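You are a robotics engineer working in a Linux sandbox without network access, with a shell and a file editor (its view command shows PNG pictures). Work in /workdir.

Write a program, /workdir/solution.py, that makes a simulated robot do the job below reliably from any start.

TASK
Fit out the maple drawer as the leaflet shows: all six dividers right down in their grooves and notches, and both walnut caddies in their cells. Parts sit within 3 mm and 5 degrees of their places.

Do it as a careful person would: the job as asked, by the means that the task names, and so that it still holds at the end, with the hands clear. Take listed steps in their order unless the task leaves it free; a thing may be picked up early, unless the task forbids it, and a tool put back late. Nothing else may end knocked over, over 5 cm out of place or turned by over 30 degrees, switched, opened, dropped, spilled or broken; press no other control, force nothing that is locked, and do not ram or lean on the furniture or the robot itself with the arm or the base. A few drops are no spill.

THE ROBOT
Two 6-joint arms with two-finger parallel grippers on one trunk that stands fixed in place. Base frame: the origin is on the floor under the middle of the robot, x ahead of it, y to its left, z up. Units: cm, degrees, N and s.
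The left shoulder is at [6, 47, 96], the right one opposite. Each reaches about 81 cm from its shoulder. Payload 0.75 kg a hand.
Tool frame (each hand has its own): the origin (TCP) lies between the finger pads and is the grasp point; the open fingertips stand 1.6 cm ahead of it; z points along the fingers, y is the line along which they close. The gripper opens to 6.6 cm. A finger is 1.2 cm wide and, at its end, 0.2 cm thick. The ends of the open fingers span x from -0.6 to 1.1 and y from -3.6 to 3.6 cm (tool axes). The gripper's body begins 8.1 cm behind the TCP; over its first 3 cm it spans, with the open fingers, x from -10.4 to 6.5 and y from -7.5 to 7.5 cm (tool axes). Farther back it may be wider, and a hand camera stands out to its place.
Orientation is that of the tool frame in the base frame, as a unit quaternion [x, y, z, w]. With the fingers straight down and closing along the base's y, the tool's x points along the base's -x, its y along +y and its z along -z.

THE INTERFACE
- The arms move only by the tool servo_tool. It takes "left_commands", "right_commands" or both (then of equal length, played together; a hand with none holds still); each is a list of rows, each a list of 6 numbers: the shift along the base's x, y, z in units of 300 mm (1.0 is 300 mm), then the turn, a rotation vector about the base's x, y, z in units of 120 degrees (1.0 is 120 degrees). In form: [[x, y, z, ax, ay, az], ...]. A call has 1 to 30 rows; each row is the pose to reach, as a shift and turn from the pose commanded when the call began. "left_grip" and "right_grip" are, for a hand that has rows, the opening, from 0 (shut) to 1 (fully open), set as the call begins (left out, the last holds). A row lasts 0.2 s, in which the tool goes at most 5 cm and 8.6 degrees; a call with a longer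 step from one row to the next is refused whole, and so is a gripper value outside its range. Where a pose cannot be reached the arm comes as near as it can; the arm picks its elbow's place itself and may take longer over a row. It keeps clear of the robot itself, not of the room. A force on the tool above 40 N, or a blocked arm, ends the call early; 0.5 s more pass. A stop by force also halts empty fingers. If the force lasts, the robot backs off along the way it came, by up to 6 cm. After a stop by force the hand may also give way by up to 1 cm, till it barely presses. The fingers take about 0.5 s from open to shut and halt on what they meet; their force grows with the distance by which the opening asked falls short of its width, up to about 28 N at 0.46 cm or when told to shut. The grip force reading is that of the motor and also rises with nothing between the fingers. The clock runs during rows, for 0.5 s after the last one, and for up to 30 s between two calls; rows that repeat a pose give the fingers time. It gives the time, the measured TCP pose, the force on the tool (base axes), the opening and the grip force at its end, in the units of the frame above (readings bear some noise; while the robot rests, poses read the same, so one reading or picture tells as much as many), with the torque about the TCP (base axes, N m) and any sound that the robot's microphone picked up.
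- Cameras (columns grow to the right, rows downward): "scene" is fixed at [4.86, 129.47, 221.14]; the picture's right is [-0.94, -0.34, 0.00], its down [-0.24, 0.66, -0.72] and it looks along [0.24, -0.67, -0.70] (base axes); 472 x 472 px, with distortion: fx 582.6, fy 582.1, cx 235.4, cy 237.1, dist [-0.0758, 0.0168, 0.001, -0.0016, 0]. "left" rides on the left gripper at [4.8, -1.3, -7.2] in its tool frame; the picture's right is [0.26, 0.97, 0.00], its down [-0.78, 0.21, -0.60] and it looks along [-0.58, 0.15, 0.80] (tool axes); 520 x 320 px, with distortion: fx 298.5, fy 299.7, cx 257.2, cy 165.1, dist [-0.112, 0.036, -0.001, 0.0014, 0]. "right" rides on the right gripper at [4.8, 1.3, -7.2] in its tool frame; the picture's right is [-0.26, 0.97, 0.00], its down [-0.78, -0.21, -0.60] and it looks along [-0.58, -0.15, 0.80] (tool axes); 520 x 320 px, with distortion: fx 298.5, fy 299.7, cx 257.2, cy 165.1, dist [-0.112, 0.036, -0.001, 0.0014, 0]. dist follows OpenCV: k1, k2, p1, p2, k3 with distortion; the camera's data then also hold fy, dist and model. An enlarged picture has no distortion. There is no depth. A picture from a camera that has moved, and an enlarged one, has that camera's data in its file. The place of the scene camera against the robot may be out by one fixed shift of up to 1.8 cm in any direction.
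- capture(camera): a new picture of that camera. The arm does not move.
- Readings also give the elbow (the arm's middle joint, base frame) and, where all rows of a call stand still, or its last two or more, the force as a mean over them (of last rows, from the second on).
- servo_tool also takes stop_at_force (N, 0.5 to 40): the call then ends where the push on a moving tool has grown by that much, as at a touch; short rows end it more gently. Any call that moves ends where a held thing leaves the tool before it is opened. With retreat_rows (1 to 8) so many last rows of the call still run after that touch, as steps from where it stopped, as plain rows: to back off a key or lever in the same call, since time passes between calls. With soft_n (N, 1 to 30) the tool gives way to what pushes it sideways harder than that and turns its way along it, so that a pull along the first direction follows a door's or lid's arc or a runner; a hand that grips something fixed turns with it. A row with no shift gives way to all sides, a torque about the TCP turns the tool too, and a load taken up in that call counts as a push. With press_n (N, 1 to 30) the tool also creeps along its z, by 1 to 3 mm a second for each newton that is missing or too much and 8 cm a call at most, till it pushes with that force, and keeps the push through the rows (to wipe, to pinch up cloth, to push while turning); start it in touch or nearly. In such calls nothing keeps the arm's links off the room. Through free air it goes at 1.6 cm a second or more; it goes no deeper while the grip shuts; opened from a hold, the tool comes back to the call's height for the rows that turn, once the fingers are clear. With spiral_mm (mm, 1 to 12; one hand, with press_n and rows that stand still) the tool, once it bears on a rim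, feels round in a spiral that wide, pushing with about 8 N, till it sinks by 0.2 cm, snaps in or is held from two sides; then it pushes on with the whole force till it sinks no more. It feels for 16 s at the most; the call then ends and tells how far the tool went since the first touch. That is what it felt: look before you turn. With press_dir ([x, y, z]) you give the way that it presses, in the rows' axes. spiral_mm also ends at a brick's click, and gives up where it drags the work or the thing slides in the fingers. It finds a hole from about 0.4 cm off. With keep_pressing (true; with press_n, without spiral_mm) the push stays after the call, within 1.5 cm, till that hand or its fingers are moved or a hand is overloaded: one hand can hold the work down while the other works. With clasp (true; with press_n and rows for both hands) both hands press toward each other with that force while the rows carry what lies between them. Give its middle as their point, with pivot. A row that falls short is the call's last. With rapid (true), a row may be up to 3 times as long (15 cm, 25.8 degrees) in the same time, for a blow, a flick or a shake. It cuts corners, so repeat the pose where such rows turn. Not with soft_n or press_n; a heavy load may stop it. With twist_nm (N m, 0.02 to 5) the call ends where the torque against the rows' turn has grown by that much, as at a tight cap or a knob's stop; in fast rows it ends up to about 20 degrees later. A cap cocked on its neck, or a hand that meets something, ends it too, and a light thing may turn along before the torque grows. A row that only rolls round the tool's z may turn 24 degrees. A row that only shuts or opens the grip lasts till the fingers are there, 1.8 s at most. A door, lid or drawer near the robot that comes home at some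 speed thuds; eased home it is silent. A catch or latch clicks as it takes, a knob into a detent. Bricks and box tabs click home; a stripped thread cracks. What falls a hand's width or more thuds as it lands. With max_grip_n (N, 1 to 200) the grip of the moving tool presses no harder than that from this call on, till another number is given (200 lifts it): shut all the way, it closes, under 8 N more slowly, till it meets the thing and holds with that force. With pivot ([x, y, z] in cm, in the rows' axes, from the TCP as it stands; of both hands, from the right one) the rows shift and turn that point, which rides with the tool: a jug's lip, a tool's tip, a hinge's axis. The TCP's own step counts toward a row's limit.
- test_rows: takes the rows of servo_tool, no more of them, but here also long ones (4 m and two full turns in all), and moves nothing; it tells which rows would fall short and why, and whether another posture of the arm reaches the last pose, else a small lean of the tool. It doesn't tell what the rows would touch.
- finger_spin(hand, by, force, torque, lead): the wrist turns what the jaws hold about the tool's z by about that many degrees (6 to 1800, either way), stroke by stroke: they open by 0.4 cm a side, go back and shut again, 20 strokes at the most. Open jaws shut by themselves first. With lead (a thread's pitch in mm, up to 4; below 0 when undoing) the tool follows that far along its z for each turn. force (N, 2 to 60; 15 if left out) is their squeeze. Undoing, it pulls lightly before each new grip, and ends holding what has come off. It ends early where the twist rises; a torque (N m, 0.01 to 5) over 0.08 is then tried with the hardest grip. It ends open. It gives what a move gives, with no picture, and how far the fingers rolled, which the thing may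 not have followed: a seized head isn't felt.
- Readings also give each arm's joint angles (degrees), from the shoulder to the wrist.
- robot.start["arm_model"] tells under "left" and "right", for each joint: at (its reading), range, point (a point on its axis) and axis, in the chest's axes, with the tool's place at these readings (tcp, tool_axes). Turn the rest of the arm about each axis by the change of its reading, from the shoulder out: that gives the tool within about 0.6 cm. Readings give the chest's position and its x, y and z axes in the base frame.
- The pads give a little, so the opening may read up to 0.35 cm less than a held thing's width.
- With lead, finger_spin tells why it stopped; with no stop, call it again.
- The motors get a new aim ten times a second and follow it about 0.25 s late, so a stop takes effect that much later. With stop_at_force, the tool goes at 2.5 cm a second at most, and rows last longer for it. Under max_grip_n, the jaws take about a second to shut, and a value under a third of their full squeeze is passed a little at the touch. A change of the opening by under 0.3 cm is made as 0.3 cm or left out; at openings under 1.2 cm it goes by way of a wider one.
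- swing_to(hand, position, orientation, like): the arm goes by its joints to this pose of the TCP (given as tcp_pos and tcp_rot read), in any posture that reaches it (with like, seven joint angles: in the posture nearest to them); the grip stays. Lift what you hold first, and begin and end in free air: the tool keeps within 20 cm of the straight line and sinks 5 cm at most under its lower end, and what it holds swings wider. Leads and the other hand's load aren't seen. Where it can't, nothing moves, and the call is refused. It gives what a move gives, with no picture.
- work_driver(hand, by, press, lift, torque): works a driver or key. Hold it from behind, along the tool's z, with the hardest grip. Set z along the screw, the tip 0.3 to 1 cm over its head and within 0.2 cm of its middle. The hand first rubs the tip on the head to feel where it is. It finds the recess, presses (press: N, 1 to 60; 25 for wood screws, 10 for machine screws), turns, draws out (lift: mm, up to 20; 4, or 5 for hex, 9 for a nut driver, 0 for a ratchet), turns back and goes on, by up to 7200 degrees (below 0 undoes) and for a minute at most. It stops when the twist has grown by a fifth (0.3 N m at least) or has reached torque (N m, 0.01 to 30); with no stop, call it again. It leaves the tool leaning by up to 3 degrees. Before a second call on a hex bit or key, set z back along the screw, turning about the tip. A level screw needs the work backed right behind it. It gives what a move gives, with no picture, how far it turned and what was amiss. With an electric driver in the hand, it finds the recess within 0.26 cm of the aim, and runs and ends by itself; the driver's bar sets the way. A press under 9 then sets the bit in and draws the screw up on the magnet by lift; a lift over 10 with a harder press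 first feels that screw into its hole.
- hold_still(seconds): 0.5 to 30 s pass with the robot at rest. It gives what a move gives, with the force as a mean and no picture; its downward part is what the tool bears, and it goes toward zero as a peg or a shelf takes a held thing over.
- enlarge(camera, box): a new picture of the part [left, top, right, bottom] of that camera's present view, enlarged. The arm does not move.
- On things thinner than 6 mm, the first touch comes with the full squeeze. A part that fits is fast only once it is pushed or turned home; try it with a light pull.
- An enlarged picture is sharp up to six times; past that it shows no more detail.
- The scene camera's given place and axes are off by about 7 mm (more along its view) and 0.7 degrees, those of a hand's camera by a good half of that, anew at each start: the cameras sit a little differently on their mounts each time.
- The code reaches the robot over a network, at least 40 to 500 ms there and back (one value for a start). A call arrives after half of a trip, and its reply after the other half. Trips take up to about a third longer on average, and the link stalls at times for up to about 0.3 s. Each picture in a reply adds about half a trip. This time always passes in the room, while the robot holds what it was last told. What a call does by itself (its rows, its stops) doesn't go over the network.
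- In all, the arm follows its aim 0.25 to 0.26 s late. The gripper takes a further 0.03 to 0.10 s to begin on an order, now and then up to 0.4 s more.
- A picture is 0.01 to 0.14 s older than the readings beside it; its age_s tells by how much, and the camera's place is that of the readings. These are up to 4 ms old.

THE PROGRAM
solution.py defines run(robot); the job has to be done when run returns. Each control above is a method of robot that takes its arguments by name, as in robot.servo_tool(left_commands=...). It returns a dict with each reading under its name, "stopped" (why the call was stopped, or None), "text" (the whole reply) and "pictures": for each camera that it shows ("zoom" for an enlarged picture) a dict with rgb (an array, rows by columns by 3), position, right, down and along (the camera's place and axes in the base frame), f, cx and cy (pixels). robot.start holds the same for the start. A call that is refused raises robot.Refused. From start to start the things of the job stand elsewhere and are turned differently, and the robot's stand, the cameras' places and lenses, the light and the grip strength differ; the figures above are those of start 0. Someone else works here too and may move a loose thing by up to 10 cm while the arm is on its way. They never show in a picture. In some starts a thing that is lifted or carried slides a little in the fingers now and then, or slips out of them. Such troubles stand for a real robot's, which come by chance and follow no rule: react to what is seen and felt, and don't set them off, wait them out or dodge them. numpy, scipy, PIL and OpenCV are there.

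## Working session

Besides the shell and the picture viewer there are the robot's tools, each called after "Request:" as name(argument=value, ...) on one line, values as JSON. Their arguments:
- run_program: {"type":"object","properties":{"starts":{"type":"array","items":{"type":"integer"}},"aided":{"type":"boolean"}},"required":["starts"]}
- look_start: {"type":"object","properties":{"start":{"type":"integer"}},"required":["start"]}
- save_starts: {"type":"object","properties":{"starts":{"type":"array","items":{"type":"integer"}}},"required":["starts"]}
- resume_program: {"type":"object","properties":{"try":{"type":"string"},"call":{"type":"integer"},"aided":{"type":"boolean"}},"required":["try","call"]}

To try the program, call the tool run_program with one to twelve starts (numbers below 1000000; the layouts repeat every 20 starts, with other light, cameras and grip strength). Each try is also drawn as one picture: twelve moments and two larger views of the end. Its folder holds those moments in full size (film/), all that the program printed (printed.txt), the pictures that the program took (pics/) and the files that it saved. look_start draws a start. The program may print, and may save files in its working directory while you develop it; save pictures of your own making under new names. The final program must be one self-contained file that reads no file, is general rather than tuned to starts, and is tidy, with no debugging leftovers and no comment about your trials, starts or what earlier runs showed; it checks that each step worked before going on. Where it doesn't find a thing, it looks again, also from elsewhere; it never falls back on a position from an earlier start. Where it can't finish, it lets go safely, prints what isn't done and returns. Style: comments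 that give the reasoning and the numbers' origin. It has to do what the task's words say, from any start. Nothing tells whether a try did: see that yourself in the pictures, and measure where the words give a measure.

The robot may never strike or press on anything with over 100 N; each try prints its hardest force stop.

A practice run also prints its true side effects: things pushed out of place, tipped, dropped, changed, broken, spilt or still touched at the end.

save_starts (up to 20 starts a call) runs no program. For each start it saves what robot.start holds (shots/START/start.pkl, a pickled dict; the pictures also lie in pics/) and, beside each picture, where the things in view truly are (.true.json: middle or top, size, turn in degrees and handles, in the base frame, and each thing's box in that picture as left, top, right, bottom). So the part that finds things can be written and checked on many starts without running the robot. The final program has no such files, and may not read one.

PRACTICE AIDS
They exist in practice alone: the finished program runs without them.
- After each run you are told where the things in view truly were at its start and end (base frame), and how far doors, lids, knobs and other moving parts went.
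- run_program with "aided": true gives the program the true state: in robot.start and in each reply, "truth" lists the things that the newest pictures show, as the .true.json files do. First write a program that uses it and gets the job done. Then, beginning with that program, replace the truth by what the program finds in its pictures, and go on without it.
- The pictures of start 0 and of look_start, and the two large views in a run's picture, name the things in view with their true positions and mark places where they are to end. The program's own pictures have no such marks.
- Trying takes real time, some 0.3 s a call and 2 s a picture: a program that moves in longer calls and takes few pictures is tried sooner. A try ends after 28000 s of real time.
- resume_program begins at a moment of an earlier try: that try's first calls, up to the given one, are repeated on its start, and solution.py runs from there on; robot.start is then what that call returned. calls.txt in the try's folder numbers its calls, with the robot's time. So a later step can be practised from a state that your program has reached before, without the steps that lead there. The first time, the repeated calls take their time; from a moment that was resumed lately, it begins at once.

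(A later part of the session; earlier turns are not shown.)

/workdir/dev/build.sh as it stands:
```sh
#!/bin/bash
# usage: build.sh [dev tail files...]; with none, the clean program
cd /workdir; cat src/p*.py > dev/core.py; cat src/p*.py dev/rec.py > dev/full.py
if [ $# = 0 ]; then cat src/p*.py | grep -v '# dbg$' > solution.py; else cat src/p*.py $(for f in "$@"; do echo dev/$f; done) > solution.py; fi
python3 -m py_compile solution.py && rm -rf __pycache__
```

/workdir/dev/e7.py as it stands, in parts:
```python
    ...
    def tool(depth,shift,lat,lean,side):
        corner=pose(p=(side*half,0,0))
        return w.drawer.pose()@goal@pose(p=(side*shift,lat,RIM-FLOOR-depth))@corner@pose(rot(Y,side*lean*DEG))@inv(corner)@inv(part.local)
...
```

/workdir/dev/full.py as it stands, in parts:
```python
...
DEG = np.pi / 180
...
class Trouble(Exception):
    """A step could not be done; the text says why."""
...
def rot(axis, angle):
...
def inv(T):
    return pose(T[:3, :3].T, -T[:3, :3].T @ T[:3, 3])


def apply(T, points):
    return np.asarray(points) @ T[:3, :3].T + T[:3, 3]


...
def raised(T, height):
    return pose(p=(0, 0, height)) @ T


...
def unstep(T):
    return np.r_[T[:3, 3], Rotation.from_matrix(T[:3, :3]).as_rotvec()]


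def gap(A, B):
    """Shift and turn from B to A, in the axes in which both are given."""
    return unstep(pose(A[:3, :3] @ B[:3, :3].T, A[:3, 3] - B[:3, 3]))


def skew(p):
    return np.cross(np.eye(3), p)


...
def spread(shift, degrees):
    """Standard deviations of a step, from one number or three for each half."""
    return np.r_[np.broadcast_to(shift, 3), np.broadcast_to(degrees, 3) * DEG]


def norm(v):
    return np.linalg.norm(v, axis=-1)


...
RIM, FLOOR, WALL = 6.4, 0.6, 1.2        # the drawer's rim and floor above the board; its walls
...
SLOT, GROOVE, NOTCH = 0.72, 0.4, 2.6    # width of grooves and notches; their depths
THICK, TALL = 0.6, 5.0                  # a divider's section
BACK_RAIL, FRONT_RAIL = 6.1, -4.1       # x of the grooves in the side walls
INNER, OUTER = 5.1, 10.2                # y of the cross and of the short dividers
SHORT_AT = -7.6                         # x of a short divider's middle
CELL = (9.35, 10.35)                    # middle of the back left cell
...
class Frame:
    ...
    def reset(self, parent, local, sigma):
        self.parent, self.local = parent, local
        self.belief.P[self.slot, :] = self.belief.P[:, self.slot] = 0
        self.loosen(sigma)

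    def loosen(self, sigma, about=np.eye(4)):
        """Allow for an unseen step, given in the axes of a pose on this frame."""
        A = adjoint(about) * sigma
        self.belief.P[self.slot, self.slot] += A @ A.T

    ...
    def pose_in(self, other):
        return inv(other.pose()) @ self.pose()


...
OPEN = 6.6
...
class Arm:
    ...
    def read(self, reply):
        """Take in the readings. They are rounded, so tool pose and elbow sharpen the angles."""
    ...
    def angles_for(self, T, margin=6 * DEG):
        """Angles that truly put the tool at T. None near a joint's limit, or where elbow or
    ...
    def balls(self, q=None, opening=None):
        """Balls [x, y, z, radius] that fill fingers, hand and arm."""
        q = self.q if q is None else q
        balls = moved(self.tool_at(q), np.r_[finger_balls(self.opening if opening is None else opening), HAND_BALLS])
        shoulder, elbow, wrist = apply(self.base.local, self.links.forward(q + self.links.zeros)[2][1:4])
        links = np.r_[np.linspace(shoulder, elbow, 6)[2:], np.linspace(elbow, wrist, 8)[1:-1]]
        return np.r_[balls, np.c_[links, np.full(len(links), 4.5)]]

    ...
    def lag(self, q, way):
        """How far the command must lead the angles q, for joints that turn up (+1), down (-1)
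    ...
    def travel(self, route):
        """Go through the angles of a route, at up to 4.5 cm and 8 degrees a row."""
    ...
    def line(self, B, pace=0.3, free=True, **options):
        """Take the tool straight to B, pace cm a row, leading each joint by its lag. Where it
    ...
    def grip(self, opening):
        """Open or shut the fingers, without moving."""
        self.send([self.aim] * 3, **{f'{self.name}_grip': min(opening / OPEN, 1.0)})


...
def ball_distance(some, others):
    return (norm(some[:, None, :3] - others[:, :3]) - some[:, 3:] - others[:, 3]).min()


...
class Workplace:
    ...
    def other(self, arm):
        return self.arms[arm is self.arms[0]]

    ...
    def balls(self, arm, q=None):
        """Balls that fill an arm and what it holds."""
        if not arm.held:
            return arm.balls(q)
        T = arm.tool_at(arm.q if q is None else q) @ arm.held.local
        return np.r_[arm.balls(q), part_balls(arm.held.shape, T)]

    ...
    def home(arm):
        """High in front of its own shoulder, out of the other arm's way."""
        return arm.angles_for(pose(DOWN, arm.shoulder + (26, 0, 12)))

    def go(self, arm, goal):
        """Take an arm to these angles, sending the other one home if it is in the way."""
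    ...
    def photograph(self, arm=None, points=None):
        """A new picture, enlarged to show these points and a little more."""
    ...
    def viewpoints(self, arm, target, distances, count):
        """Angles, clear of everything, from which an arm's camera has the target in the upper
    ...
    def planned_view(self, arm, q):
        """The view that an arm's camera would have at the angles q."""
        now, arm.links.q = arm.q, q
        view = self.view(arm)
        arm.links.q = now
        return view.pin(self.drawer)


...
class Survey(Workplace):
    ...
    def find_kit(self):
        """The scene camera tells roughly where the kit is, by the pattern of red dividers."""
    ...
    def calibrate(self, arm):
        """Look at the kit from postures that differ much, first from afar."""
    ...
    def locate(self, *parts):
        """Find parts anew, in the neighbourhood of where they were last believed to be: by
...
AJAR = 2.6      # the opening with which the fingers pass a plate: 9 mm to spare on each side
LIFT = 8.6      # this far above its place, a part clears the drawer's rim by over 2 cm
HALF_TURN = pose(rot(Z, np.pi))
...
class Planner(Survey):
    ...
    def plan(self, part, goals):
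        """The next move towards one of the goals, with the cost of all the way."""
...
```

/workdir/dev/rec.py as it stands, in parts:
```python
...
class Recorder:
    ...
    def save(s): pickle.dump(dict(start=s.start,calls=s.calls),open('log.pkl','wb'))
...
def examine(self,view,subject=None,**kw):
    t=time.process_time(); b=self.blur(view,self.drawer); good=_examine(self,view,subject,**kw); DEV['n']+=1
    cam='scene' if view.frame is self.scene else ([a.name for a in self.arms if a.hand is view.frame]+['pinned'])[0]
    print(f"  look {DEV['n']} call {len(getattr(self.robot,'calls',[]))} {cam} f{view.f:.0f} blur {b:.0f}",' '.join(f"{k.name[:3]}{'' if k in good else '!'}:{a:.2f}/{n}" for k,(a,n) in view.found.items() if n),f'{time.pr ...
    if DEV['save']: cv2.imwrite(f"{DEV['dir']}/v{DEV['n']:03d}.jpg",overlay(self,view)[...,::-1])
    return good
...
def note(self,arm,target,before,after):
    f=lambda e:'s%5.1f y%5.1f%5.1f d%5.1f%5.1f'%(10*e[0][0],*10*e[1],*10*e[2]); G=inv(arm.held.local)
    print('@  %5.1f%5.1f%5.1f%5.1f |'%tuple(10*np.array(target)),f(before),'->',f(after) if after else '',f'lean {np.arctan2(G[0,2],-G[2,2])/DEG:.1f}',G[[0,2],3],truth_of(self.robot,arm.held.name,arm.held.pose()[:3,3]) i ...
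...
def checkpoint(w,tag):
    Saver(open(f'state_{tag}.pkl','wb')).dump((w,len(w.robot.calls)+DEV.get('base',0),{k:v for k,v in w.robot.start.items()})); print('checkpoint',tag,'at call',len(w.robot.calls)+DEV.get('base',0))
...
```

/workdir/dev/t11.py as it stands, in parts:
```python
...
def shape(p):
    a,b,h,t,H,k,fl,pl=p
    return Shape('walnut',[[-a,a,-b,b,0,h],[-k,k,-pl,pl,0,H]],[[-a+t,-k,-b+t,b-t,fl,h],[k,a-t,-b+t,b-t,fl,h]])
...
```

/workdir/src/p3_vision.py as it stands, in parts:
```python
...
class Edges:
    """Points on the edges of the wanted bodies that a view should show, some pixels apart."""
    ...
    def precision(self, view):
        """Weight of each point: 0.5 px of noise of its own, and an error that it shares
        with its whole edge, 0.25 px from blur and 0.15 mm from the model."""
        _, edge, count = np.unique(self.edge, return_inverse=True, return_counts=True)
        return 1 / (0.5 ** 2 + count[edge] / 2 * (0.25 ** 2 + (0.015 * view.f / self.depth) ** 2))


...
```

```bash
cd /workdir; grep -v '^  look' runs/012_start1/printed.txt | cut -c1-130 | head -170; ls runs/012_start1 | head -30
```

```text
kit True [44.63 -1.6  75.17  0.   -0.   -0.01]
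   colour 180.71750496935485 [34.   36.63 75.05  1.69  1.74 59.51]
   edges True [34.15 36.67 75.13 -0.41  0.45 60.2 ]
   colour 99.0125038139716 [ 58.59  36.08  74.97   0.77  -5.76 -56.15]
   edges True [ 58.06  36.1   75.1   -0.07   0.28 -58.92]
checkpoint 0 at call 52
two-notch divider cost 1.4 left [1.86 0.   3.83] [6.1 0.  0.6] 52
   opening 0.53 [-0.33 -0.61  0.31 -0.27 -0.18 -0.05]
@   -5.5-16.5 -1.7  0.0 | s  1.9 y  0.7  1.0 d -3.8-13.1 -> s  2.1 y  0.6  1.3 d -4.8-13.2 lean -24.8 [1.82 3.75] [47.5, -1.2, 85.
@    5.5 -5.5 -1.7  0.0 | s -0.8 y  0.9  1.4 d  5.4 -4.4 -> s -0.4 y  0.1  2.6 d  3.6 -2.6 lean -25.4 [1.82 3.73] [47.5, -1.5, 84.
@    5.5 -5.5  0.9  0.0 | s  0.0 y  0.9  1.3 d  7.1 -4.4 ->  lean -25.4 [1.82 3.73] 
@    5.5 -5.5  1.1 -1.0 | s  0.7 y  1.2  0.7 d  7.3 -3.8 ->  lean -25.4 [1.82 3.73] 
@    6.0  7.0  1.1 -1.0 | s  0.5 y  0.1 -0.5 d  6.8  8.0 -> s -0.7 y -0.3 -0.7 d 11.5  3.2 lean -23.7 [1.82 3.77] [47.6, -1.5, 83.
@   17.0 17.0  0.7  0.0 | s  0.5 y  0.3  0.5 d 15.0 16.3 -> s  0.7 y  0.3  0.3 d 15.4 16.3 lean -23.7 [1.8 3.8] [47.6, -1.5, 82.5]
@   43.0 43.0  0.0  0.0 | s  0.6 y -0.1  1.2 d 40.8 41.4 -> s  0.5 y  0.2  0.5 d 40.6 41.6 lean -23.7 [1.81 3.8 ] [47.6, -1.4, 80.
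@   59.5 59.5  0.0  0.0 | s -0.9 y -0.4 -0.3 d 58.6 57.4 -> s -0.5 y -0.3 -0.6 d 57.7 58.5 lean -24.1 [1.8  3.79] [47.6, -1.6, 78.
   left at [ 0.63 -0.84  0.19  0.09 -0.18 -0.05]
checkpoint 1 at call 93
four-notch divider cost 0.1 left [-0.35  0.    4.03] [-4.1  0.   0.6] 93
   opening 0.49 [ 0.57 -0.6   1.71 -0.18 -0.16 -0.08]
@   -5.5-16.5 -1.7  0.0 | s -0.3 y -0.0 -0.4 d -6.1-15.4 -> s -0.2 y -0.0 -0.6 d -6.3-15.4 lean 5.2 [-0.3   4.17] [37.4, -1.5, 85.
@    5.5 -5.5 -1.7  0.0 | s -1.2 y  0.7 -0.5 d  6.6 -3.1 -> s -1.4 y  0.4 -0.5 d  6.5 -2.9 lean 5.2 [-0.32  4.17] [37.4, -1.6, 83.
@    5.5 -5.5  0.9  0.0 | s  0.5 y  1.1  1.5 d  9.1 -1.0 ->  lean 5.2 [-0.32  4.17] 
@    5.5 -5.5  0.9 -1.0 | s -0.5 y -0.5 -1.4 d  4.9 -6.6 ->  lean 5.2 [-0.32  4.17] 
@    5.5 -5.5  1.6  0.0 | s  0.7 y  0.7  0.9 d  6.8 -5.4 ->  lean 5.2 [-0.32  4.17] 
@    5.5 -5.5  1.6 -0.9 | s  0.9 y  0.3 -0.1 d  6.2 -5.1 ->  lean 5.2 [-0.32  4.17] 
@    6.0  7.0  1.6 -0.9 | s  1.3 y  0.4 -0.0 d  6.0  7.1 -> s  0.6 y  0.4  0.5 d  8.0  5.1 lean 4.5 [-0.33  4.18] [37.4, -1.4, 83.
@   17.0 17.0  1.2  0.0 | s  0.8 y  0.7  0.4 d 17.2 17.2 -> s  0.8 y  0.4  0.4 d 17.1 16.9 lean 4.4 [-0.34  4.16] [37.4, -1.4, 82.
@   43.0 43.0  0.0  0.0 | s  0.8 y  0.2  1.1 d 41.8 42.3 -> s  1.1 y  0.3  0.7 d 41.7 43.0 lean 4.6 [-0.32  4.19] [37.4, -1.4, 79.
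@   59.5 59.5  0.0  0.0 | s -0.5 y  0.1 -0.7 d 57.7 58.2 -> s -0.4 y -0.2 -0.4 d 57.1 58.8 lean 4.8 [-0.33  4.19] [37.4, -1.6, 78.
   left at [ 0.03 -0.17 -0.21  0.31  0.4  -0.07]
checkpoint 2 at call 137
cross divider cost 2.5 right [-0.37  0.    4.14] [0.  5.1 0.6] 137
   opening 0.49 [-0.11 -0.29  1.65 -0.17  0.23 -0.09]
@   -5.5-16.5 -1.7  0.0 | s  0.3 y -0.1  0.4 d -4.7-15.1 -> s  0.3 y -0.3  0.3 d -4.8-15.3 lean 19.6 [-0.43  4.23] [41.4, 3.6, 85.
@    5.5 -5.5 -1.7  0.0 | s -0.8 y  0.2 -0.4 d  8.5 -2.9 -> s -0.6 y  0.2 -0.3 d  8.6 -3.2 lean 19.5 [-0.4   4.22] [41.4, 3.6, 83.
@    5.5 -5.5  0.9  0.0 | s  0.7 y  0.0 -1.0 d  7.6 -3.8 ->  lean 19.5 [-0.4   4.22] 
@    5.5 -5.5  0.9  1.0 | s -0.1 y -1.6 -1.6 d  5.0 -7.0 ->  lean 19.5 [-0.4   4.22] 
@    5.5 -5.5  1.2  2.0 | s -0.3 y -0.6  2.2 d  4.7 -7.2 ->  lean 19.5 [-0.4   4.22] 
@    5.5 -5.5  1.7  1.0 | s  0.6 y  0.7  1.6 d  7.1 -4.0 ->  lean 19.5 [-0.4   4.22] 
@    6.0  7.0  1.7 -0.0 | s  1.4 y -0.1  0.0 d  6.5  7.0 -> s  0.2 y -0.2 -0.1 d 10.9  3.2 lean 17.7 [-0.38  4.26] [41.4, 3.6, 83.
@   17.0 17.0  1.3  0.0 | s  0.6 y -0.2  0.7 d 16.7 16.7 -> s  0.6 y  0.3  0.9 d 16.7 16.8 lean 17.7 [-0.38  4.26] [41.5, 3.6, 82.
@   43.0 43.0  0.0  0.0 | s -0.1 y -0.0  0.3 d 41.4 41.7 -> s -0.3 y -0.5 -0.1 d 40.8 40.8 lean 17.6 [-0.39  4.19] [41.5, 3.6, 80.
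@   59.5 59.5  0.0  0.0 | s -0.9 y -0.7 -0.2 d 55.4 54.5 -> s -0.6 y -0.8 -0.2 d 55.8 55.8 lean 17.8 [-0.37  4.27] [41.6, 3.6, 78.
   left at [ 0.46  0.18  0.24 -0.05  0.07  0.  ]
checkpoint 3 at call 182
cross divider cost 0.0 right [0.4 0.  4. ] [ 0.  -5.1  0.6] 182
   opening 0.49 [ 0.14  0.31  1.39 -0.03  0.16  0.04]
@   -5.5-16.5 -1.7  0.0 | s -2.6 y  0.1  0.2 d -3.4-15.3 -> s -2.4 y -0.1  0.0 d -3.5-15.4 lean -0.1 [0.42 4.03] [41.4, -6.6, 85.0
@    5.5 -5.5 -1.7  0.0 | s -1.3 y  0.5 -0.6 d  5.0 -6.0 -> s -0.8 y  0.3 -0.1 d  4.6 -5.5 lean -0.4 [0.38 4.03] [41.6, -6.6, 84.1
@    5.5 -5.5  0.9  0.0 | s  0.5 y  0.9  0.7 d  7.4 -4.3 ->  lean -0.4 [0.38 4.03] 
@    6.0  7.0  0.9  0.0 | s  1.3 y -0.2 -0.5 d  6.5  7.8 -> s  0.4 y -0.5 -0.3 d  6.8  7.2 lean -0.1 [0.45 4.01] [41.6, -6.6, 83.4
@   17.0 17.0  0.5  0.0 | s  0.2 y  0.4  0.2 d 15.9 16.6 -> s  0.4 y  0.3  0.4 d 16.2 16.8 lean -0.1 [0.44 4.04] [41.6, -6.6, 82.4
@   43.0 43.0  0.0  0.0 | s  0.1 y -0.4 -0.0 d 45.1 44.3 -> s  0.2 y -0.5 -0.3 d 44.2 44.1 lean -0.3 [0.44 3.99] [41.5, -6.6, 79.6
@   59.5 59.5  0.0  0.0 | s -0.2 y  0.1  0.1 d 57.3 57.1 -> s -0.4 y  0.1 -0.1 d 57.5 57.3 lean -0.3 [0.46 4.01] [41.5, -6.6, 78.3
   left at [-0.17 -0.05  0.56  0.07  0.04  0.14]
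checkpoint 4 at call 221
short divider cost 7.3 right [1.14 0.   3.93] [1.  0.  0.6] 221
   opening 0.49 [ 1.79  0.3   0.96  0.13 -0.12  0.26]
   stand 0.7 [-1.72 -0.97  8.55  0.22  0.28  0.14]
   stand -0.15 [-0.74 -0.72  1.81  0.05  0.02  0.19]
   left at [ 0.02  0.3  -0.07  0.59 -0.11 -0.1 ]
short divider cost 0.3 left [0.39 0.   4.1 ] [-7.6 10.2  0.6] 248
   opening 0.51 [ 0.32 -1.2  -1.25 -0.14 -0.08 -0.06]
@   -5.5 -5.5 -1.7  0.0 | s -2.3 y  1.1  1.0 d -7.2 -7.6 -> s -2.3 y  1.1  0.9 d -7.4 -7.5 lean 15.3 [0.48 4.01] [34.2, 8.6, 84.8]
@    5.0  5.0 -1.7  0.0 | s -3.2 y  1.0  0.8 d  3.6  3.2 -> s -3.3 y  1.3  1.0 d  4.0  3.4 lean 15.3 [0.47 4.04] [34.3, 8.6, 83.7]
@    5.0  5.0  0.9  0.0 | s -3.4 y  1.1  0.7 d  3.9  2.9 ->  lean 15.3 [0.47 4.04] 
@    5.0  5.0  1.9 -0.7 | s  0.9 y  0.5 -0.6 d  3.9  3.8 ->  lean 15.3 [0.47 4.04] 
@   17.0 17.0  1.5  0.0 | s  1.2 y -0.0  0.2 d 16.8 16.7 -> s  0.6 y -0.5 -0.2 d 16.6 16.4 lean 15.2 [0.42 4.02] [33.8, 8.7, 82.5]
@   43.0 43.0  0.0  0.0 | s -0.9 y  0.8  1.2 d 35.2 34.4 -> s -0.2 y  0.3  0.9 d 35.2 34.5 lean 15.3 [0.48 4.02] [33.9, 8.6, 80.6]
@   -5.5 -5.5 -1.7  0.0 | s -1.7 y  0.8  0.4 d -7.1 -7.2 -> s -2.1 y  1.1  0.6 d -6.5 -7.8 lean 14.6 [0.49 4.02] [34.1, 8.6, 84.8]
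@    5.0  5.0 -1.7  0.0 | s -2.8 y  1.9  1.7 d  3.9  3.4 -> s -2.9 y  1.6  1.5 d  4.0  3.9 lean 14.8 [0.46 4.04] [34.2, 8.5, 83.7]
@    5.0  5.0  0.9  0.0 | s  0.4 y -0.9 -0.7 d  5.4  5.2 ->  lean 14.8 [0.46 4.04] 
@   17.0 17.0  0.5  0.0 | s  0.1 y  0.2  0.3 d 15.6 15.2 -> s  0.1 y  0.1  0.3 d 15.4 15.1 lean 14.9 [0.47 4.03] [33.9, 8.7, 82.6]
@   43.0 43.0  0.0  0.0 | s -0.8 y  0.4  1.1 d 35.5 34.9 -> s -0.4 y  0.3  0.9 d 35.4 34.6 lean 14.8 [0.51 4.01] [33.9, 8.6, 80.6]
@   -5.5 -5.5 -1.7  0.0 | s -2.5 y  0.6  0.6 d -6.1 -6.5 -> s -2.5 y  0.4  0.3 d -5.6 -6.7 lean 14.4 [0.54 4.02] [34.2, 8.6, 84.7]
@    5.0  5.0 -1.7  0.0 | s -2.5 y -0.8 -0.4 d  4.6  4.5 -> s -3.0 y -0.8 -0.3 d  5.3  4.9 lean 14.2 [0.5  4.07] [34.2, 8.7, 83.6]
@    5.0  5.0  0.9  0.0 | s -2.8 y -1.9 -2.1 d  5.3  4.9 ->  lean 14.2 [0.5  4.07] 
@    5.0  5.0  1.9  1.0 | s -1.5 y -0.4 -0.2 d  5.2  5.0 ->  lean 14.2 [0.5  4.07] 
@    5.0  5.0  2.9  1.2 | s  1.1 y -0.7 -0.1 d  5.0  5.2 ->  lean 14.2 [0.5  4.07] 
@   17.0 17.0  2.5  0.0 | s  0.7 y -0.0 -0.3 d 17.9 17.6 -> s  0.8 y -0.4 -0.4 d 17.6 17.7 lean 14.3 [0.5  4.06] [33.8, 8.7, 82.3]
@   43.0 43.0  0.0  0.0 | s -0.8 y  0.3  0.5 d 35.8 35.3 -> s -0.6 y  0.1  0.4 d 35.3 34.8 lean 14.4 [0.52 4.02] [34.0, 8.6, 80.6]
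@   -5.5 -5.5 -1.7  0.0 | s -2.0 y  1.4  1.4 d -4.7 -4.8 -> s -2.2 y  1.5  1.4 d -4.2 -5.0 lean 14.0 [0.53 4.02] [34.1, 8.5, 84.6]
@    5.0  5.0 -1.7  0.0 | s -1.5 y -1.2 -0.8 d  5.5  5.6 -> s -1.8 y -0.9 -0.6 d  5.0  5.5 lean 14.2 [0.49 3.99] [34.1, 8.8, 83.6]
@    5.0  5.0  0.9  0.0 | s -1.7 y  0.0 -0.4 d  5.8  5.6 ->  lean 14.2 [0.49 3.99] 
@    5.0  5.0  1.9  0.4 | s  0.6 y -0.4 -0.2 d  5.7  5.4 ->  lean 14.2 [0.49 3.99] 
@   17.0 17.0  1.5  0.0 | s -0.1 y -0.1 -0.1 d 17.0 16.8 -> s  0.2 y -0.3 -0.2 d 17.1 17.2 lean 14.3 [0.51 4.02] [33.9, 8.7, 82.4]
@   43.0 43.0  0.0  0.0 | s -0.7 y  0.3  0.7 d 35.8 35.1 -> s -0.6 y  0.0  0.6 d 35.5 34.7 lean 14.3 [0.52 3.98] [33.9, 8.6, 80.6]
@   -5.5 -5.5 -1.7  0.0 | s -0.7 y  1.2  1.0 d -6.3 -6.4 -> s -1.1 y  1.5  1.2 d -5.8 -6.6 lean 13.8 [0.52 4.  ] [34.0, 8.6, 84.7]
@    5.0  5.0 -1.7  0.0 | s -1.3 y -0.2  0.2 d  5.2  5.3 -> s -1.5 y  0.1  0.5 d  4.6  5.4 lean 14.2 [0.48 3.97] [34.1, 8.7, 83.6]
@    5.0  5.0  0.9  0.0 | s -0.3 y  0.2  0.5 d  4.7  4.3 ->  lean 14.2 [0.48 3.97] 
@    5.0  5.0  1.4 -0.5 | s  0.6 y -1.1 -1.6 d  6.5  6.3 ->  lean 14.2 [0.48 3.97] 
@    5.0  5.0  1.4  0.5 | s  0.7 y  0.3  0.9 d  5.2  5.1 ->  lean 14.2 [0.48 3.97] 
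@   17.0 17.0  1.0  0.0 | s  0.5 y -0.5  0.1 d 16.3 15.8 -> s  0.5 y -1.0 -0.6 d 17.4 16.3 lean 13.8 [0.51 4.05] [33.8, 8.8, 82.4]
@   43.0 43.0  0.0  0.0 | s -0.7 y  0.1  0.7 d 35.6 34.9 -> s -0.5 y -0.1  0.7 d 35.1 34.8 lean 14.0 [0.51 4.02] [34.0, 8.6, 80.6]
@   -5.5 -5.5 -1.7  0.0 | s -3.0 y  1.9  1.9 d -4.9 -5.4 -> s -2.9 y  2.0  1.7 d -4.4 -5.8 lean 13.5 [0.56 4.02] [34.2, 8.5, 84.6]
@    5.0  5.0 -1.7  0.0 | s -2.2 y  0.4  0.4 d  2.9  3.0 -> s -0.9 y  0.3  0.4 d -0.2  5.6 lean 16.8 [0.47 4.02] [34.2, 8.7, 83.8]
@   -5.5 -5.5 -1.7  0.0 | s -1.2 y  1.0  1.3 d -6.1 -6.3 -> s -1.1 y  1.4  1.6 d -6.6 -6.5 lean 16.9 [0.47 3.99] [34.0, 8.5, 84.7]
@    5.0  5.0 -1.7  0.0 | s -2.5 y -0.5 -0.7 d  4.2  4.3 -> s -2.4 y -0.2 -0.5 d  4.1  4.8 lean 17.3 [0.46 4.01] [34.1, 8.7, 83.6]
@    5.0  5.0  0.9  0.0 | s -1.0 y  0.4  0.7 d  5.2  4.9 ->  lean 17.3 [0.46 4.01] 
@    5.0  5.0  1.9 -0.7 | s  1.2 y -0.5 -1.3 d  4.5  4.6 ->  lean 17.3 [0.46 4.01] 
@    5.0  5.0  1.9  0.3 | s  1.1 y -0.3  0.4 d  5.3  5.0 ->  lean 17.3 [0.46 4.01] 
@   17.0 17.0  1.5  0.0 | s  0.8 y -0.3  0.3 d 15.5 15.2 -> s  0.7 y -0.8 -0.1 d 15.9 15.3 lean 17.1 [0.46 4.04] [33.8, 8.7, 82.5]
@   43.0 43.0  0.0  0.0 | s  0.8 y -0.7 -0.4 d 43.8 43.6 -> s  0.8 y -0.9 -0.8 d 43.9 43.6 lean 17.1 [0.45 4.04] [33.8, 8.7, 79.7]
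@   59.5 59.5  0.0  0.0 | s  0.0 y -0.4 -0.4 d 58.1 57.9 -> s  0.0 y -0.5 -0.7 d 57.6 57.7 lean 17.3 [0.44 4.01] [33.9, 8.7, 78.3]
   left at [-0.16  0.04  0.47  0.47  0.4   0.45]
checkpoint 5 at call 365
short divider cost 1.4 right [0.4 0.  4. ] [ -7.6 -10.2   0.6] 365
   opening 0.53 [ 1.55 -0.26  0.11 -0.16  0.2  -0.02]
@   -5.5 -5.5 -1.7  0.0 | s  0.3 y  2.9  2.5 d -4.5 -3.7 -> s -0.1 y  2.9  2.3 d -4.1 -3.5 lean -0.4 [0.58 3.94] [34.0, -11.9, 84.
@    5.0  5.0 -1.7  0.0 | s -2.0 y  0.5  0.8 d  5.1  5.0 -> s -0.6 y  0.4  0.8 d  2.9  6.7 lean 1.8 [0.57 3.94] [34.1, -11.8, 83.6
@    5.0  5.0  0.9  0.0 | s -2.2 y -0.5  0.0 d  5.5  5.0 ->  lean 1.8 [0.57 3.94] 
@    5.0  5.0  1.9 -0.0 | s  1.0 y  0.5  0.9 d  5.2  5.1 ->  lean 1.8 [0.57 3.94] 
@    5.0  5.0  1.9 -0.9 | s  0.4 y -0.7 -1.9 d  4.7  4.5 ->  lean 1.8 [0.57 3.94] 
@    5.0  5.0  1.9  0.1 | s  1.1 y  0.8  0.8 d  4.7  4.4 ->  lean 1.8 [0.57 3.94] 
@   17.0 17.0  1.5  0.0 | s  1.0 y  0.3  0.4 d 17.5 17.5 -> s  0.8 y  0.2  0.3 d 17.7 17.5 lean 1.7 [0.55 3.95] [33.9, -11.7, 82.3
@   43.0 43.0  0.0  0.0 | s -0.7 y -1.1 -1.3 d 35.3 35.1 -> s -0.8 y -0.6 -1.1 d 35.5 34.4 lean 1.2 [0.58 3.92] [34.0, -11.6, 80.6
@   -5.5 -5.5 -1.7  0.0 | s -1.2 y -1.0 -1.1 d -5.4 -5.3 -> s -1.3 y -1.2 -1.2 d -4.8 -5.4 lean 0.8 [0.6  3.93] [34.1, -11.6, 84.6
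@    5.0  5.0 -1.7  0.0 | s -1.8 y  0.4  0.8 d  4.5  4.4 -> s -2.0 y  0.5  0.9 d  4.4  4.2 lean 0.7 [0.58 3.91] [34.1, -11.8, 83.6
@    5.0  5.0  0.9  0.0 | s -1.0 y -0.4 -0.0 d  4.7  4.6 ->  lean 0.7 [0.58 3.91] 
@    5.0  5.0  1.9  0.0 | s  0.6 y  0.6  1.2 d  4.7  4.8 ->  lean 0.7 [0.58 3.91] 
@    5.0  5.0  1.9 -1.0 | s  0.1 y  0.7 -0.0 d  4.6  4.3 ->  lean 0.7 [0.58 3.91] 
@   17.0 17.0  1.5  0.0 | s  0.7 y  0.5  0.7 d 17.0 16.9 -> s  0.9 y  0.5  0.7 d 16.8 17.0 lean 0.9 [0.59 3.91] [33.9, -11.8, 82.4
@   43.0 43.0  0.0  0.0 | s  0.1 y -0.2 -0.2 d 36.0 35.8 -> s -1.4 y -0.2 -0.2 d 38.3 33.1 lean -2.0 [0.65 3.86] [33.9, -11.7, 80.
@   -5.5 -5.5 -1.7  0.0 | s -1.3 y  0.9  0.5 d -6.4 -6.3 -> s -1.3 y  1.0  0.6 d -6.1 -6.5 lean -2.2 [0.67 3.87] [34.1, -11.8, 84.
@    5.0  5.0 -1.7  0.0 | s -2.1 y  0.6  1.3 d  5.7  5.8 -> s -2.1 y  0.4  1.1 d  5.6  5.7 lean -2.2 [0.67 3.86] [34.2, -11.8, 83.
@    5.0  5.0  0.9  0.0 | s -0.6 y  0.2  0.3 d  5.5  5.1 ->  lean -2.2 [0.67 3.86] 
@    5.0  5.0  1.7 -0.3 | s  0.9 y -0.2 -0.1 d  4.5  4.3 ->  lean -2.2 [0.67 3.86] 
@   17.0 17.0  1.3  0.0 | s  0.8 y -0.6 -0.3 d 17.4 17.5 -> s  0.8 y -0.4 -0.3 d 17.3 17.8 lean -2.0 [0.65 3.87] [33.9, -11.7, 82.
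@   43.0 43.0  0.0  0.0 | s -0.1 y -0.8 -0.8 d 35.8 35.5 -> s -1.0 y -0.5 -0.7 d 37.1 33.8 lean -3.6 [0.68 3.84] [33.9, -11.6, 80.
@   -5.5 -5.5 -1.7  0.0 | s -3.2 y -0.2 -0.3 d -6.4 -6.6 -> s -3.0 y -0.2 -0.3 d -6.3 -6.9 lean -3.9 [0.71 3.83] [34.2, -11.7, 84.
@    5.0  5.0 -1.7  0.0 | s -1.2 y  1.1  1.5 d  5.1  5.4 -> s -1.1 y  0.8  1.4 d  5.1  5.2 lean -3.9 [0.72 3.81] [34.1, -11.8, 83.
@    5.0  5.0  0.9  0.0 | s -1.6 y -0.1  0.5 d  4.9  4.6 ->  lean -3.9 [0.72 3.81] 
@    5.0  5.0  1.9 -0.5 | s  0.6 y -0.1  0.1 d  4.6  4.7 ->  lean -3.9 [0.72 3.81] 
@   17.0 17.0  1.5  0.0 | s  0.8 y  0.2  0.4 d 18.0 17.9 -> s  0.9 y  0.1  0.3 d 18.0 18.6 lean -3.6 [0.7  3.85] [33.9, -11.7, 82.
@   43.0 43.0  0.0  0.0 | s -0.2 y -0.7 -1.0 d 36.3 35.7 -> s -1.3 y -0.4 -0.8 d 38.2 33.3 lean -6.0 [0.76 3.79] [33.9, -11.6, 80.
@   -5.5 -5.5 -1.7  0.0 | s -4.2 y -1.2 -1.2 d -5.1 -5.8 -> s -4.5 y -1.1 -1.2 d -4.6 -6.1 lean -6.4 [0.76 3.79] [34.4, -11.6, 84.
@    5.0  5.0 -1.7  0.0 | s -0.7 y  0.8  1.2 d  6.1  6.7 -> s -0.5 y  0.6  1.1 d  6.0  6.6 lean -6.4 [0.78 3.78] [34.0, -11.8, 83.
@    5.0  5.0  0.9  0.0 | s  0.0 y -0.1  0.5 d  6.0  5.8 ->  lean -6.4 [0.78 3.78] 
@   17.0 17.0  0.5  0.0 | s  0.9 y -0.2  0.1 d 18.3 18.5 -> s  1.0 y -0.1  0.2 d 18.1 19.0 lean -6.0 [0.76 3.8 ] [33.9, -11.7, 82.
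@   43.0 43.0  0.0  0.0 | s  0.3 y  0.7  0.9 d 44.0 43.8 -> s -0.2 y  0.8  1.0 d 44.0 43.2 lean -6.4 [0.73 3.76] [33.9, -11.8, 79.
@   59.5 59.5  0.0  0.0 | s -0.0 y  0.1  0.4 d 57.2 57.0 -> s  0.0 y -1.1 -0.6 d 60.6 59.1 lean -7.1 [0.78 4.02] [33.9, -11.7, 78.
   left at [ 0.32 -1.17  0.23 -0.87  0.04  0.21]
checkpoint 6 at call 461
caddy cost 6.4 left [0.4 0.  4.6] [-4.1  5.1  5.6] 461
   opening 0.7 [-0.25  0.19 -1.42 -0.01  0.14 -0.06]
   stand 0.7 [ 0.4  -0.35  6.8  -0.01 -0.04  0.15]
   stand -0.15 [-0.66  0.68 -2.25 -0.1   0.43  0.1 ]
   left at [ 0.9  -1.7  -0.36  0.    0.96  0.01]
caddy cost 0.3 right [-0.39  0.    4.7 ] [  9.35 -10.35   0.6 ] 492
   opening 0.7 [-0.18 -1.23 -2.2  -0.42  0.19 -0.14]
@   -5.5 -5.5 -0.7  0.0 | s -0.9 y  0.4  0.4 d -4.5 -4.5 -> s -0.9 y  0.1  0.2 d -4.1 -4.2 lean -13.7 [-0.13  4.61] [50.6, -11.6, 
@    4.2  4.2 -0.7  0.0 | s -2.6 y -1.0 -0.8 d  7.4  6.8 -> s -2.3 y -1.3 -1.0 d  7.7  7.2 lean -13.6 [-0.1   4.65] [50.5, -11.7, 
@    4.2  4.2  1.9  0.0 | s  1.0 y -0.3 -0.3 d  3.3  3.3 ->  lean -13.6 [-0.1   4.65] 
@   17.0 17.0  1.5  0.0 | s  0.3 y -0.8 -0.7 d 18.3 18.0 -> s -0.1 y -1.3 -1.1 d 18.7 18.1 lean -14.0 [-0.11  4.67] [50.7, -11.7, 
@   43.0 43.0  0.0  0.0 | s  0.2 y -2.5 -2.3 d 45.0 44.8 -> s -0.3 y -2.8 -2.6 d 46.2 45.4 lean -14.6 [-0.11  4.77] [50.7, -11.8, 
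@   59.5 59.5  0.0  0.0 | s -0.6 y -1.6 -1.5 d 59.5 59.2 -> s -0.3 y -2.0 -1.8 d 59.8 59.6 lean -14.5 [-0.08  4.79] [50.7, -11.7, 
   left at [-1.64  0.43 -0.6  -0.47  0.52 -0.09]
checkpoint 7 at call 531
caddy cost 0.4 left [-0.36  0.    4.67] [ 9.35 10.35  0.6 ] 531
   opening 0.7 [ 2.14 -1.35  1.65 -0.13 -0.41 -0.28]
@   -5.5 -5.5 -0.7  0.0 | s -2.8 y  1.8  1.7 d -2.9 -3.3 -> s -2.6 y  2.0  1.9 d -2.5 -3.0 lean 9.8 [-0.36  4.83] [50.6, 8.9, 84.8
@    4.2  4.2 -0.7  0.0 | s -1.0 y  1.3  1.4 d  7.0  6.8 -> s -0.6 y  1.1  1.2 d  6.8  6.8 lean 9.6 [-0.38  4.82] [50.8, 8.8, 83.8
@    4.2  4.2  1.9  0.0 | s  0.5 y  0.7  0.7 d  3.4  3.2 ->  lean 9.6 [-0.38  4.82] 
@    4.2  4.2  2.6 -0.7 | s  1.6 y -0.2 -0.9 d  3.6  3.2 ->  lean 9.6 [-0.38  4.82] 
@   17.0 17.0  2.2  0.0 | s  1.2 y  1.4  1.3 d 17.7 17.6 -> s  0.9 y  1.4  1.4 d 17.4 17.4 lean 9.5 [-0.34  4.8 ] [51.0, 8.9, 82.7
@   43.0 43.0  0.0  0.0 | s -0.0 y  1.3  1.3 d 42.9 42.7 -> s  0.6 y  0.6  0.5 d 42.5 42.5 lean 9.3 [-0.38  4.78] [50.9, 8.8, 80.2
@   59.5 59.5  0.0  0.0 | s -1.6 y  0.2 -0.1 d 58.3 58.1 -> s -1.5 y  0.2 -0.0 d 58.3 58.6 lean 8.9 [-0.35  4.81] [50.7, 8.9, 78.6
   left at [-1.24  0.67 -0.55  0.31 -0.35  0.08]
[[-0.02  0.19 -0.22 -0.03  0.22  0.12]
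calls.txt
film
film.png
log.pkl
pics
printed.txt
solution.py
state_0.pkl
state_1.pkl
state_2.pkl
state_3.pkl
state_4.pkl
state_5.pkl
state_6.pkl
state_7.pkl
v001.jpg
v002.jpg
v003.jpg
v004.jpg
v005.jpg
v006.jpg
v007.jpg
v008.jpg
v009.jpg
v010.jpg
v011.jpg
v012.jpg
v013.jpg
v014.jpg
v015.jpg
```

```bash
cd /workdir; cat > src/p8_fit.py <<'EOF'
# ---------------------------------------------------------------- handling

class Astray(Trouble):
    """A part is not where it was believed to be."""


class Handler(Planner):
    """Taking a part, watching it with the other hand's camera, and letting it go."""

    def around(self, part):
        corners = apply(part.pose(), part.shape.corners * [1.15, 1.15, 1])
        return np.r_[corners, corners - (0, 0, 3)]

    def take(self, arm, part, grasp):
        def over(height):
            return raised(part.pose() @ grasp, height)

        self.go(arm, arm.angles_for(over(LIFT)))
        for height in (LIFT, 3.4):      # someone may have moved it meanwhile
            if height < LIFT:
                arm.line(over(height), 0.9)
            part.loosen(spread(0.05, 0.2))
            if not any(part in self.examine(self.photograph(arm), part) for _ in range(2)):
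                raise Astray(f'the {part.name} is not where it was')
        arm.grip(AJAR)
        if not arm.line(over(0), 0.5, stop_at_force=15):
            raise Astray(f'the fingers met something above the {part.name}')
        arm.grip(0)
        print('   opening', arm.opening, gap(arm.tool.pose(), over(0)) * [10, 10, 10, 57, 57, 57])  # dbg
        # The pads set the plate's plane. Within it, the pose is as good as the approach was.
        start = over(0)
        part.reset(arm.tool, inv(grasp), np.zeros(6))
        part.loosen(spread((0.25, 0.02, 0.25), (0.3, 1.5, 0.3)), grasp)
        arm.held = part
        self.check_grip(arm)
        arm.line(raised(start, 2), 0.4, free=False)
        arm.line(raised(start, LIFT), 0.9)
        self.check_grip(arm)

    @staticmethod
    def check_grip(arm):
        """Plates of 6 and 8 mm read about 1 mm thinner between the pads."""
        if not 0.3 < arm.opening < 1.0:
            raise Astray(f'the {arm.held.name} is not in the fingers')

    def station(self, arm, place):
        """Send the other arm to where its camera tells most about the held part."""
        watcher, part, K = self.other(arm), arm.held, self.drawer.pose()
        lowered = self.balls(arm, arm.angles_for(self.carry_to(arm, place), 0))
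        prior = np.diag(spread(0.3, 1.5) ** -2)
        ends = [np.c_[np.eye(3), -skew(corner)] for corner in part.shape.corners]

        def doubt(q):
            view = self.planned_view(watcher, q)
            edges = Edges(view, self.known, [part], 5)
            C = np.linalg.inv(prior + edges.slope.T * edges.precision(view) @ edges.slope)
            return sum(np.trace(A @ C @ A.T) for A in ends)

        size = part.shape.high[X]
        options = [q for q in self.viewpoints(watcher, apply(K @ place, (0, 0, 6)), (18 + size / 2, 32 + size / 2), 60)
                   if ball_distance(watcher.balls(q), lowered) > 6]
        for q in sorted(options, key=doubt)[:5]:
            route = self.route(watcher, q)
            if route and watcher.travel(route):
                return

    def watch(self, arm):
        """Measure the held part against the drawer. It turns easily in the fingers, and the
        arm bends under a push. Gives the part's pose in the drawer's axes."""
        part = arm.held
        arm.hand.loosen(0.5 * arm.WANDER)
        for slip in (1, 5, 12, 12):
            self.check_grip(arm)
            if slip > 5:
                self.station(arm, part.pose_in(self.drawer))
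            part.loosen(slip * spread((0.1, 0.005, 0.1), (0.05, 1.2, 0.05)), inv(part.local))
            views = (self.photograph(camera, self.around(part)) for camera in (self.other(arm), None))
            if sum(part in self.examine(view, part) for view in views):
                return part.pose_in(self.drawer)
        raise Trouble(f'the {part.name} is not seen in the fingers')

    def carry_to(self, arm, P):
        """The tool's pose that puts the held part at P, given in the drawer's axes."""
        return self.drawer.pose() @ P @ inv(arm.held.local)

    def bring(self, arm, above, place):
        """Carry the held part to a pose above its place, and have a first look at it there."""
        self.go(arm, arm.angles_for(self.carry_to(arm, above)))
        self.check_grip(arm)
        self.station(arm, place)
        self.watch(arm)

    def set_down(self, arm, place):
        self.bring(arm, raised(place, RIM + 2.8 - place[Z, 3]), place)
        for height in (0.7, -0.15):
            arm.line(self.carry_to(arm, raised(place, height)), 0.5, free=height > 0, stop_at_force=20)
            P = self.watch(arm)
            print('   stand', height, gap(P, place) * [10, 10, 10, 57, 57, 57])  # dbg

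    def let_go(self, arm):
        """Open a little, as the fingers may stand close to a wall, and rise before opening fully."""
        if arm.held:
            arm.held.reset(self.drawer, arm.held.pose_in(self.drawer), spread(0.15, 1.0))
        arm.held = None
        arm.grip(max(AJAR, arm.opening))
        start = arm.tool.pose()
        for height, pace in ((3.5, 0.5), (7.5, 1.0)):
            if arm.angles_for(raised(start, height), 3 * DEG) is not None:
                arm.line(raised(start, height), pace)
        arm.grip(OPEN)

    def confirm(self, arm, part):
        """See where a part has come to rest."""
        views = (self.photograph(camera, self.around(part) if camera is not arm else None)
                 for camera in (self.other(arm), None, arm))
        if not sum(part in self.examine(view, part) for view in views):
            raise Astray(f'the {part.name} is not where it was left')


class Insertion:
    """The way of a held part into its place. Grooves and notches have lead-ins at their sides,
    but lengthwise there is half a millimetre of play, which is finer than the arm moves. So one
    end goes in first, 2 mm short of its groove's back, and is eased against that; then the rest
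    follows. A stage that failed is taken back and done again.

    Poses are told by the depths of the two bottom corners below the rim, the leading one first,
    by the shift towards the leading end, and by how far the other end is swung aside."""

    def __init__(self, handler, arm, goal):
        self.handler, self.arm, self.part, self.goal = handler, arm, arm.held, goal
        if self.part.name == 'caddy':       # it leads against the back wall, while still above the dividers
            ahead, self.tilt, self.play, self.dip = goal[X, X] > 0, 0.0, 0.15, 0.42
        elif self.part.name == 'short divider':     # only its front end has a groove
            ahead, self.tilt, self.play, self.dip = False, 0.0, 0.05, 0.5
        else:                               # pushed down nearer to the leading end, it cannot wedge
            ahead, self.tilt, self.play, self.dip = inv(self.part.local)[X, 3] > 0, 1.1, 0.05, 0.55
        self.half, self.turn = self.part.shape.high[X], pose() if ahead else HALF_TURN
        self.mouth = goal @ self.turn @ pose(p=(self.half, 0, RIM - FLOOR))     # the leading corner at the rim

    def pose(self, first, second, shift=0.0, aside=0.0):
        R = rot(Z, -aside / (2 * self.half)) @ rot(Y, (first - second) / (2 * self.half))
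        return self.mouth @ pose(R, (shift, 0, -first)) @ pose(p=(-self.half, 0, 0)) @ self.turn

    def state(self):
        """The shift, and the sideways offsets and depths of both corners, as now believed."""
        P = inv(self.mouth) @ self.part.pose_in(self.handler.drawer) @ self.turn
        x, y, z = apply(P, [(self.half, 0, 0), (-self.half, 0, 0)]).T
        return x[0], y, -z

    def move(self, first, second, shift=0.0, aside=0.0, pace=0.3, look=True):
        T = self.handler.carry_to(self.arm, self.pose(first, second, shift, aside))
        self.arm.line(T, pace, free=first < 0, stop_at_force=20)
        before = self.state()  # dbg
        if look:
            self.handler.watch(self.arm)
        self.handler.note(self.arm, (first, second, shift, aside), before, self.state() if look else None)  # dbg
        return self.state()

    def engage(self):
        """From just above the rim, dip the leading corner in."""
        short = self.play - 0.22
        for _ in range(3):
            shift, offsets, _ = self.move(-0.55, -0.55 - self.tilt, short, pace=0.4)
            if max(abs(shift - short), abs(offsets[0])) < 0.18:
                break
        shift, _, depths = self.move(self.dip, self.dip - self.tilt, short)
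        return depths[0] > self.dip / 2 and shift > self.play - GROOVE + 0.02

    def ease(self, first, second):
        """Lead it against the groove's back. The joints stick, so the aim may have to go beyond
        that; too far beyond, the other end swings aside. Gives the aim that did it, or None."""
        aim = np.array([self.play + 0.04, 0])
        for _ in range(5):
            shift, offsets, _ = self.move(first, second, *aim, look=False)
            miss = np.array([min(shift - self.play + 0.03, 0), offsets[1]])
            if miss[0] > -0.03 and abs(miss[1]) < (0.15 if self.part.name == 'caddy' else 0.1):
                return aim
            aim -= np.clip(miss * [1, 0.6], -0.1, 0.1)
            if aim[0] > self.play + 0.3:
                break
        return None

    def enter(self):
        """Get both ends in, to below the dividers' tops, which are 0.8 under the rim."""
        if not self.engage():
            return False
        for _ in range(2):
            aim = self.ease(self.dip, self.dip - self.tilt)
            if aim is None:
                return False
            if not self.tilt or self.move(0.6, 0.7, *aim)[2].min() > 0.25:
                return self.move(1.7, 1.7, aim[0] - 0.04, pace=0.4)[2].min() > 1.1
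        return False

    def cross(self):
        """Pass the depth of 3.4, where the notches' ends meet. No second groove lines a short
        divider up for that, so it stays against the back of its first."""
        lead = self.play + 0.05 if self.part.name == 'short divider' else 0.0
        for _ in range(3):
            if self.move(4.3, 4.3, lead, pace=0.4)[2].min() > 3.85:
                return True
            self.move(2.7, 2.7, lead)
            aim = self.ease(2.7, 2.7)
            lead = lead if aim is None else aim[0]
        return False

    def seat(self):
        """Go down to the floor, aiming 1.5 mm deeper for the arm's lag. Nothing centres a
        caddy, which has 3 mm of play to either side, so that is steered by sight."""
        place = self.goal
        for _ in range(4 if self.part.name == 'caddy' else 0):
            self.arm.line(self.handler.carry_to(self.arm, raised(place, 0.45)), free=False, stop_at_force=20)
            miss = gap(self.handler.watch(self.arm), self.goal)[:3] * [1, 1, 0]
            print('   centre', miss * 10)  # dbg
            if norm(miss) < 0.1:
                break
            place = pose(p=-0.6 * miss) @ place
        for deeper in (0.15, 0.3, 0.45):
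            self.arm.line(self.handler.carry_to(self.arm, raised(place, -deeper)), free=False, stop_at_force=20)
            self.handler.watch(self.arm)
            self.handler.note(self.arm, (5.8 + deeper, 5.8 + deeper, 0, 0), self.state(), self.state())  # dbg
            if self.state()[2].min() > RIM - FLOOR - 0.2:
                return True
        return False

    def run(self):
        self.handler.bring(self.arm, self.pose(-2.8, -2.8 - self.tilt), self.goal)
        if not any(self.enter() and self.cross() and self.seat() for _ in range(10)):
            raise Trouble(f'the {self.part.name} does not go in')


EOF
cat > src/p9_job.py <<'EOF'
# ---------------------------------------------------------------- the job

def places():
    """Where each part belongs, in the leaflet's order. Rails and caddies fit either way round."""
    def both_ways(P):
        return [P, P @ HALF_TURN]
    return ([both_ways(pose(rot(Z, np.pi / 2), (x, 0, FLOOR))) for x in (BACK_RAIL, FRONT_RAIL)]
            + [[pose(p=(x, side * y, FLOOR))] for x, y in ((0, INNER), (SHORT_AT, OUTER)) for side in (1, -1)]
            + [both_ways(pose(p=(CELL[X], side * CELL[Y], FLOOR))) for side in (-1, 1)])


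class Fitter(Handler):
    """The job from beginning to end."""

    def seated(self, part, goals):
        """The task allows 3 mm and 5 degrees; a quarter of that is kept for errors of sight."""
        misses = [gap(part.pose_in(self.drawer) @ pose(p=(0, 0, TALL / 2)), goal @ pose(p=(0, 0, TALL / 2)))
                  for goal in goals]
        return part in self.known and any(norm(miss[:3]) < 0.225 and norm(miss[3:]) < 3.75 * DEG for miss in misses)

    def fit_in(self, part, goals):
        for _ in range(8):
            if self.seated(part, goals):
                return
            cost, arm, grasp, place = self.plan(part, goals)
            if arm is None:
                raise Trouble(f'no hand reaches the {part.name}')
            print(part.name, f'cost {cost:.1f}', arm.name, grasp[:3, 3], place[:3, 3], len(self.robot.calls))  # dbg
            try:
                self.take(arm, part, grasp)
                if any(place is goal for goal in goals):
                    Insertion(self, arm, place).run()
                else:
                    self.set_down(arm, place)
                self.let_go(arm)
                self.confirm(arm, part)
                print('   left at', gap(part.pose_in(self.drawer), place) * [10, 10, 10, 57, 57, 57])  # dbg
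            except Astray as trouble:
                print(f'Looking again: {trouble}.')
                self.let_go(arm)
                self.locate(part)
        if not self.seated(part, goals):
            raise Trouble(f'the {part.name} does not stay in its place')
EOF
python3 - <<'EOF'
s=open('/workdir/dev/rec.py').read()
s=s.replace("f=lambda e:'s%5.1f y%5.1f%5.1f d%5.1f%5.1f'%(10*e[0][0],*10*e[1],*10*e[2])","f=lambda e:'s%5.1f y%5.1f%5.1f d%5.1f%5.1f'%(10*e[0],*10*e[1],*10*e[2])")
open('/workdir/dev/rec.py','w').write(s)
EOF
cat > dev/e6.py <<'EOF'
def run(robot):
    rec=Recorder(robot)
    try: main(rec)
    except Trouble as t:
        import traceback; traceback.print_exc(); print('TROUBLE',t)
    finally: rec.save()
def main(robot):
    w=Fitter(robot); print('kit',w.find_kit()!=[],unstep(w.board.pose()))
    for a in w.arms: w.calibrate(a)
    w.locate(*w.caddies)
    goals=places()
    for k in range(8):
        checkpoint(w,k)
        if k==6: w.parts[6:]=sorted(w.caddies,key=lambda c:w.plan(c,goals[6])[0])
        w.fit_in(w.parts[k],goals[k])
    for a in w.arms: w.go(a,w.home(a)); print(a.lags/DEG)
EOF
dev/build.sh rec.py e6.py; cat dev/t9.py | head -60; du -sh runs/012_start1; df -h /workdir | tail -1
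```

```text
from full import *
import json
from mont import montage
class Fake:
    def __init__(s,d): s.start=d; s.calls=[]
    def swing_to(s,**k): return s.start
def undist(pic):
    K=np.array([[pic['f'],0,pic['cx']],[0,pic['fy'],pic['cy']],[0,0,1]]); K2=K.copy(); K2[1,1]=K[0,0]
    return dict(pic,rgb=cv2.undistort(pic['rgb'],K,np.array(pic['dist']),None,K2))
if __name__=='__main__':
  DEV['save']=False; ims=[]
  for s in range(20):
    d=pickle.load(open(f'../shots/{s}/start.pkl','rb')); w=Survey(Fake(d))
    tr=[t for t in json.load(open(f'../shots/{s}/pics/000_scene.true.json'))['things'] if t['name']=='maple drawer'][0]['centre']
    v=w.view(None,undist(d['pictures']['scene'])); t=time.time()
    w.seek(v,w.board,w.dividers,12000); w.belief.accept(0*w.belief.P)
    print(s,unstep(w.board.pose())*[1,1,1,57,57,57]-[tr[0],tr[1],75.2,0,0,0],round(time.time()-t,1))
    w.board.reset(None,w.board.local,spread((1.5,1.5,.3),(.1,.1,1.5))); w.examine(v)
    for a in w.arms:
        v=w.view(a,undist(d['pictures'][a.name])); g=w.examine(v); w.find_fingers(a,[v]); print('     tool',a.tool.local[:3,3])
        if s<6: ims.append(overlay(w,w.view(a,undist(d['pictures'][a.name])),1))
  montage(ims,3,'../pics/m.png')
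281M	runs/012_start1
/dev/vda        252G  2.6G   79G   4% /
```

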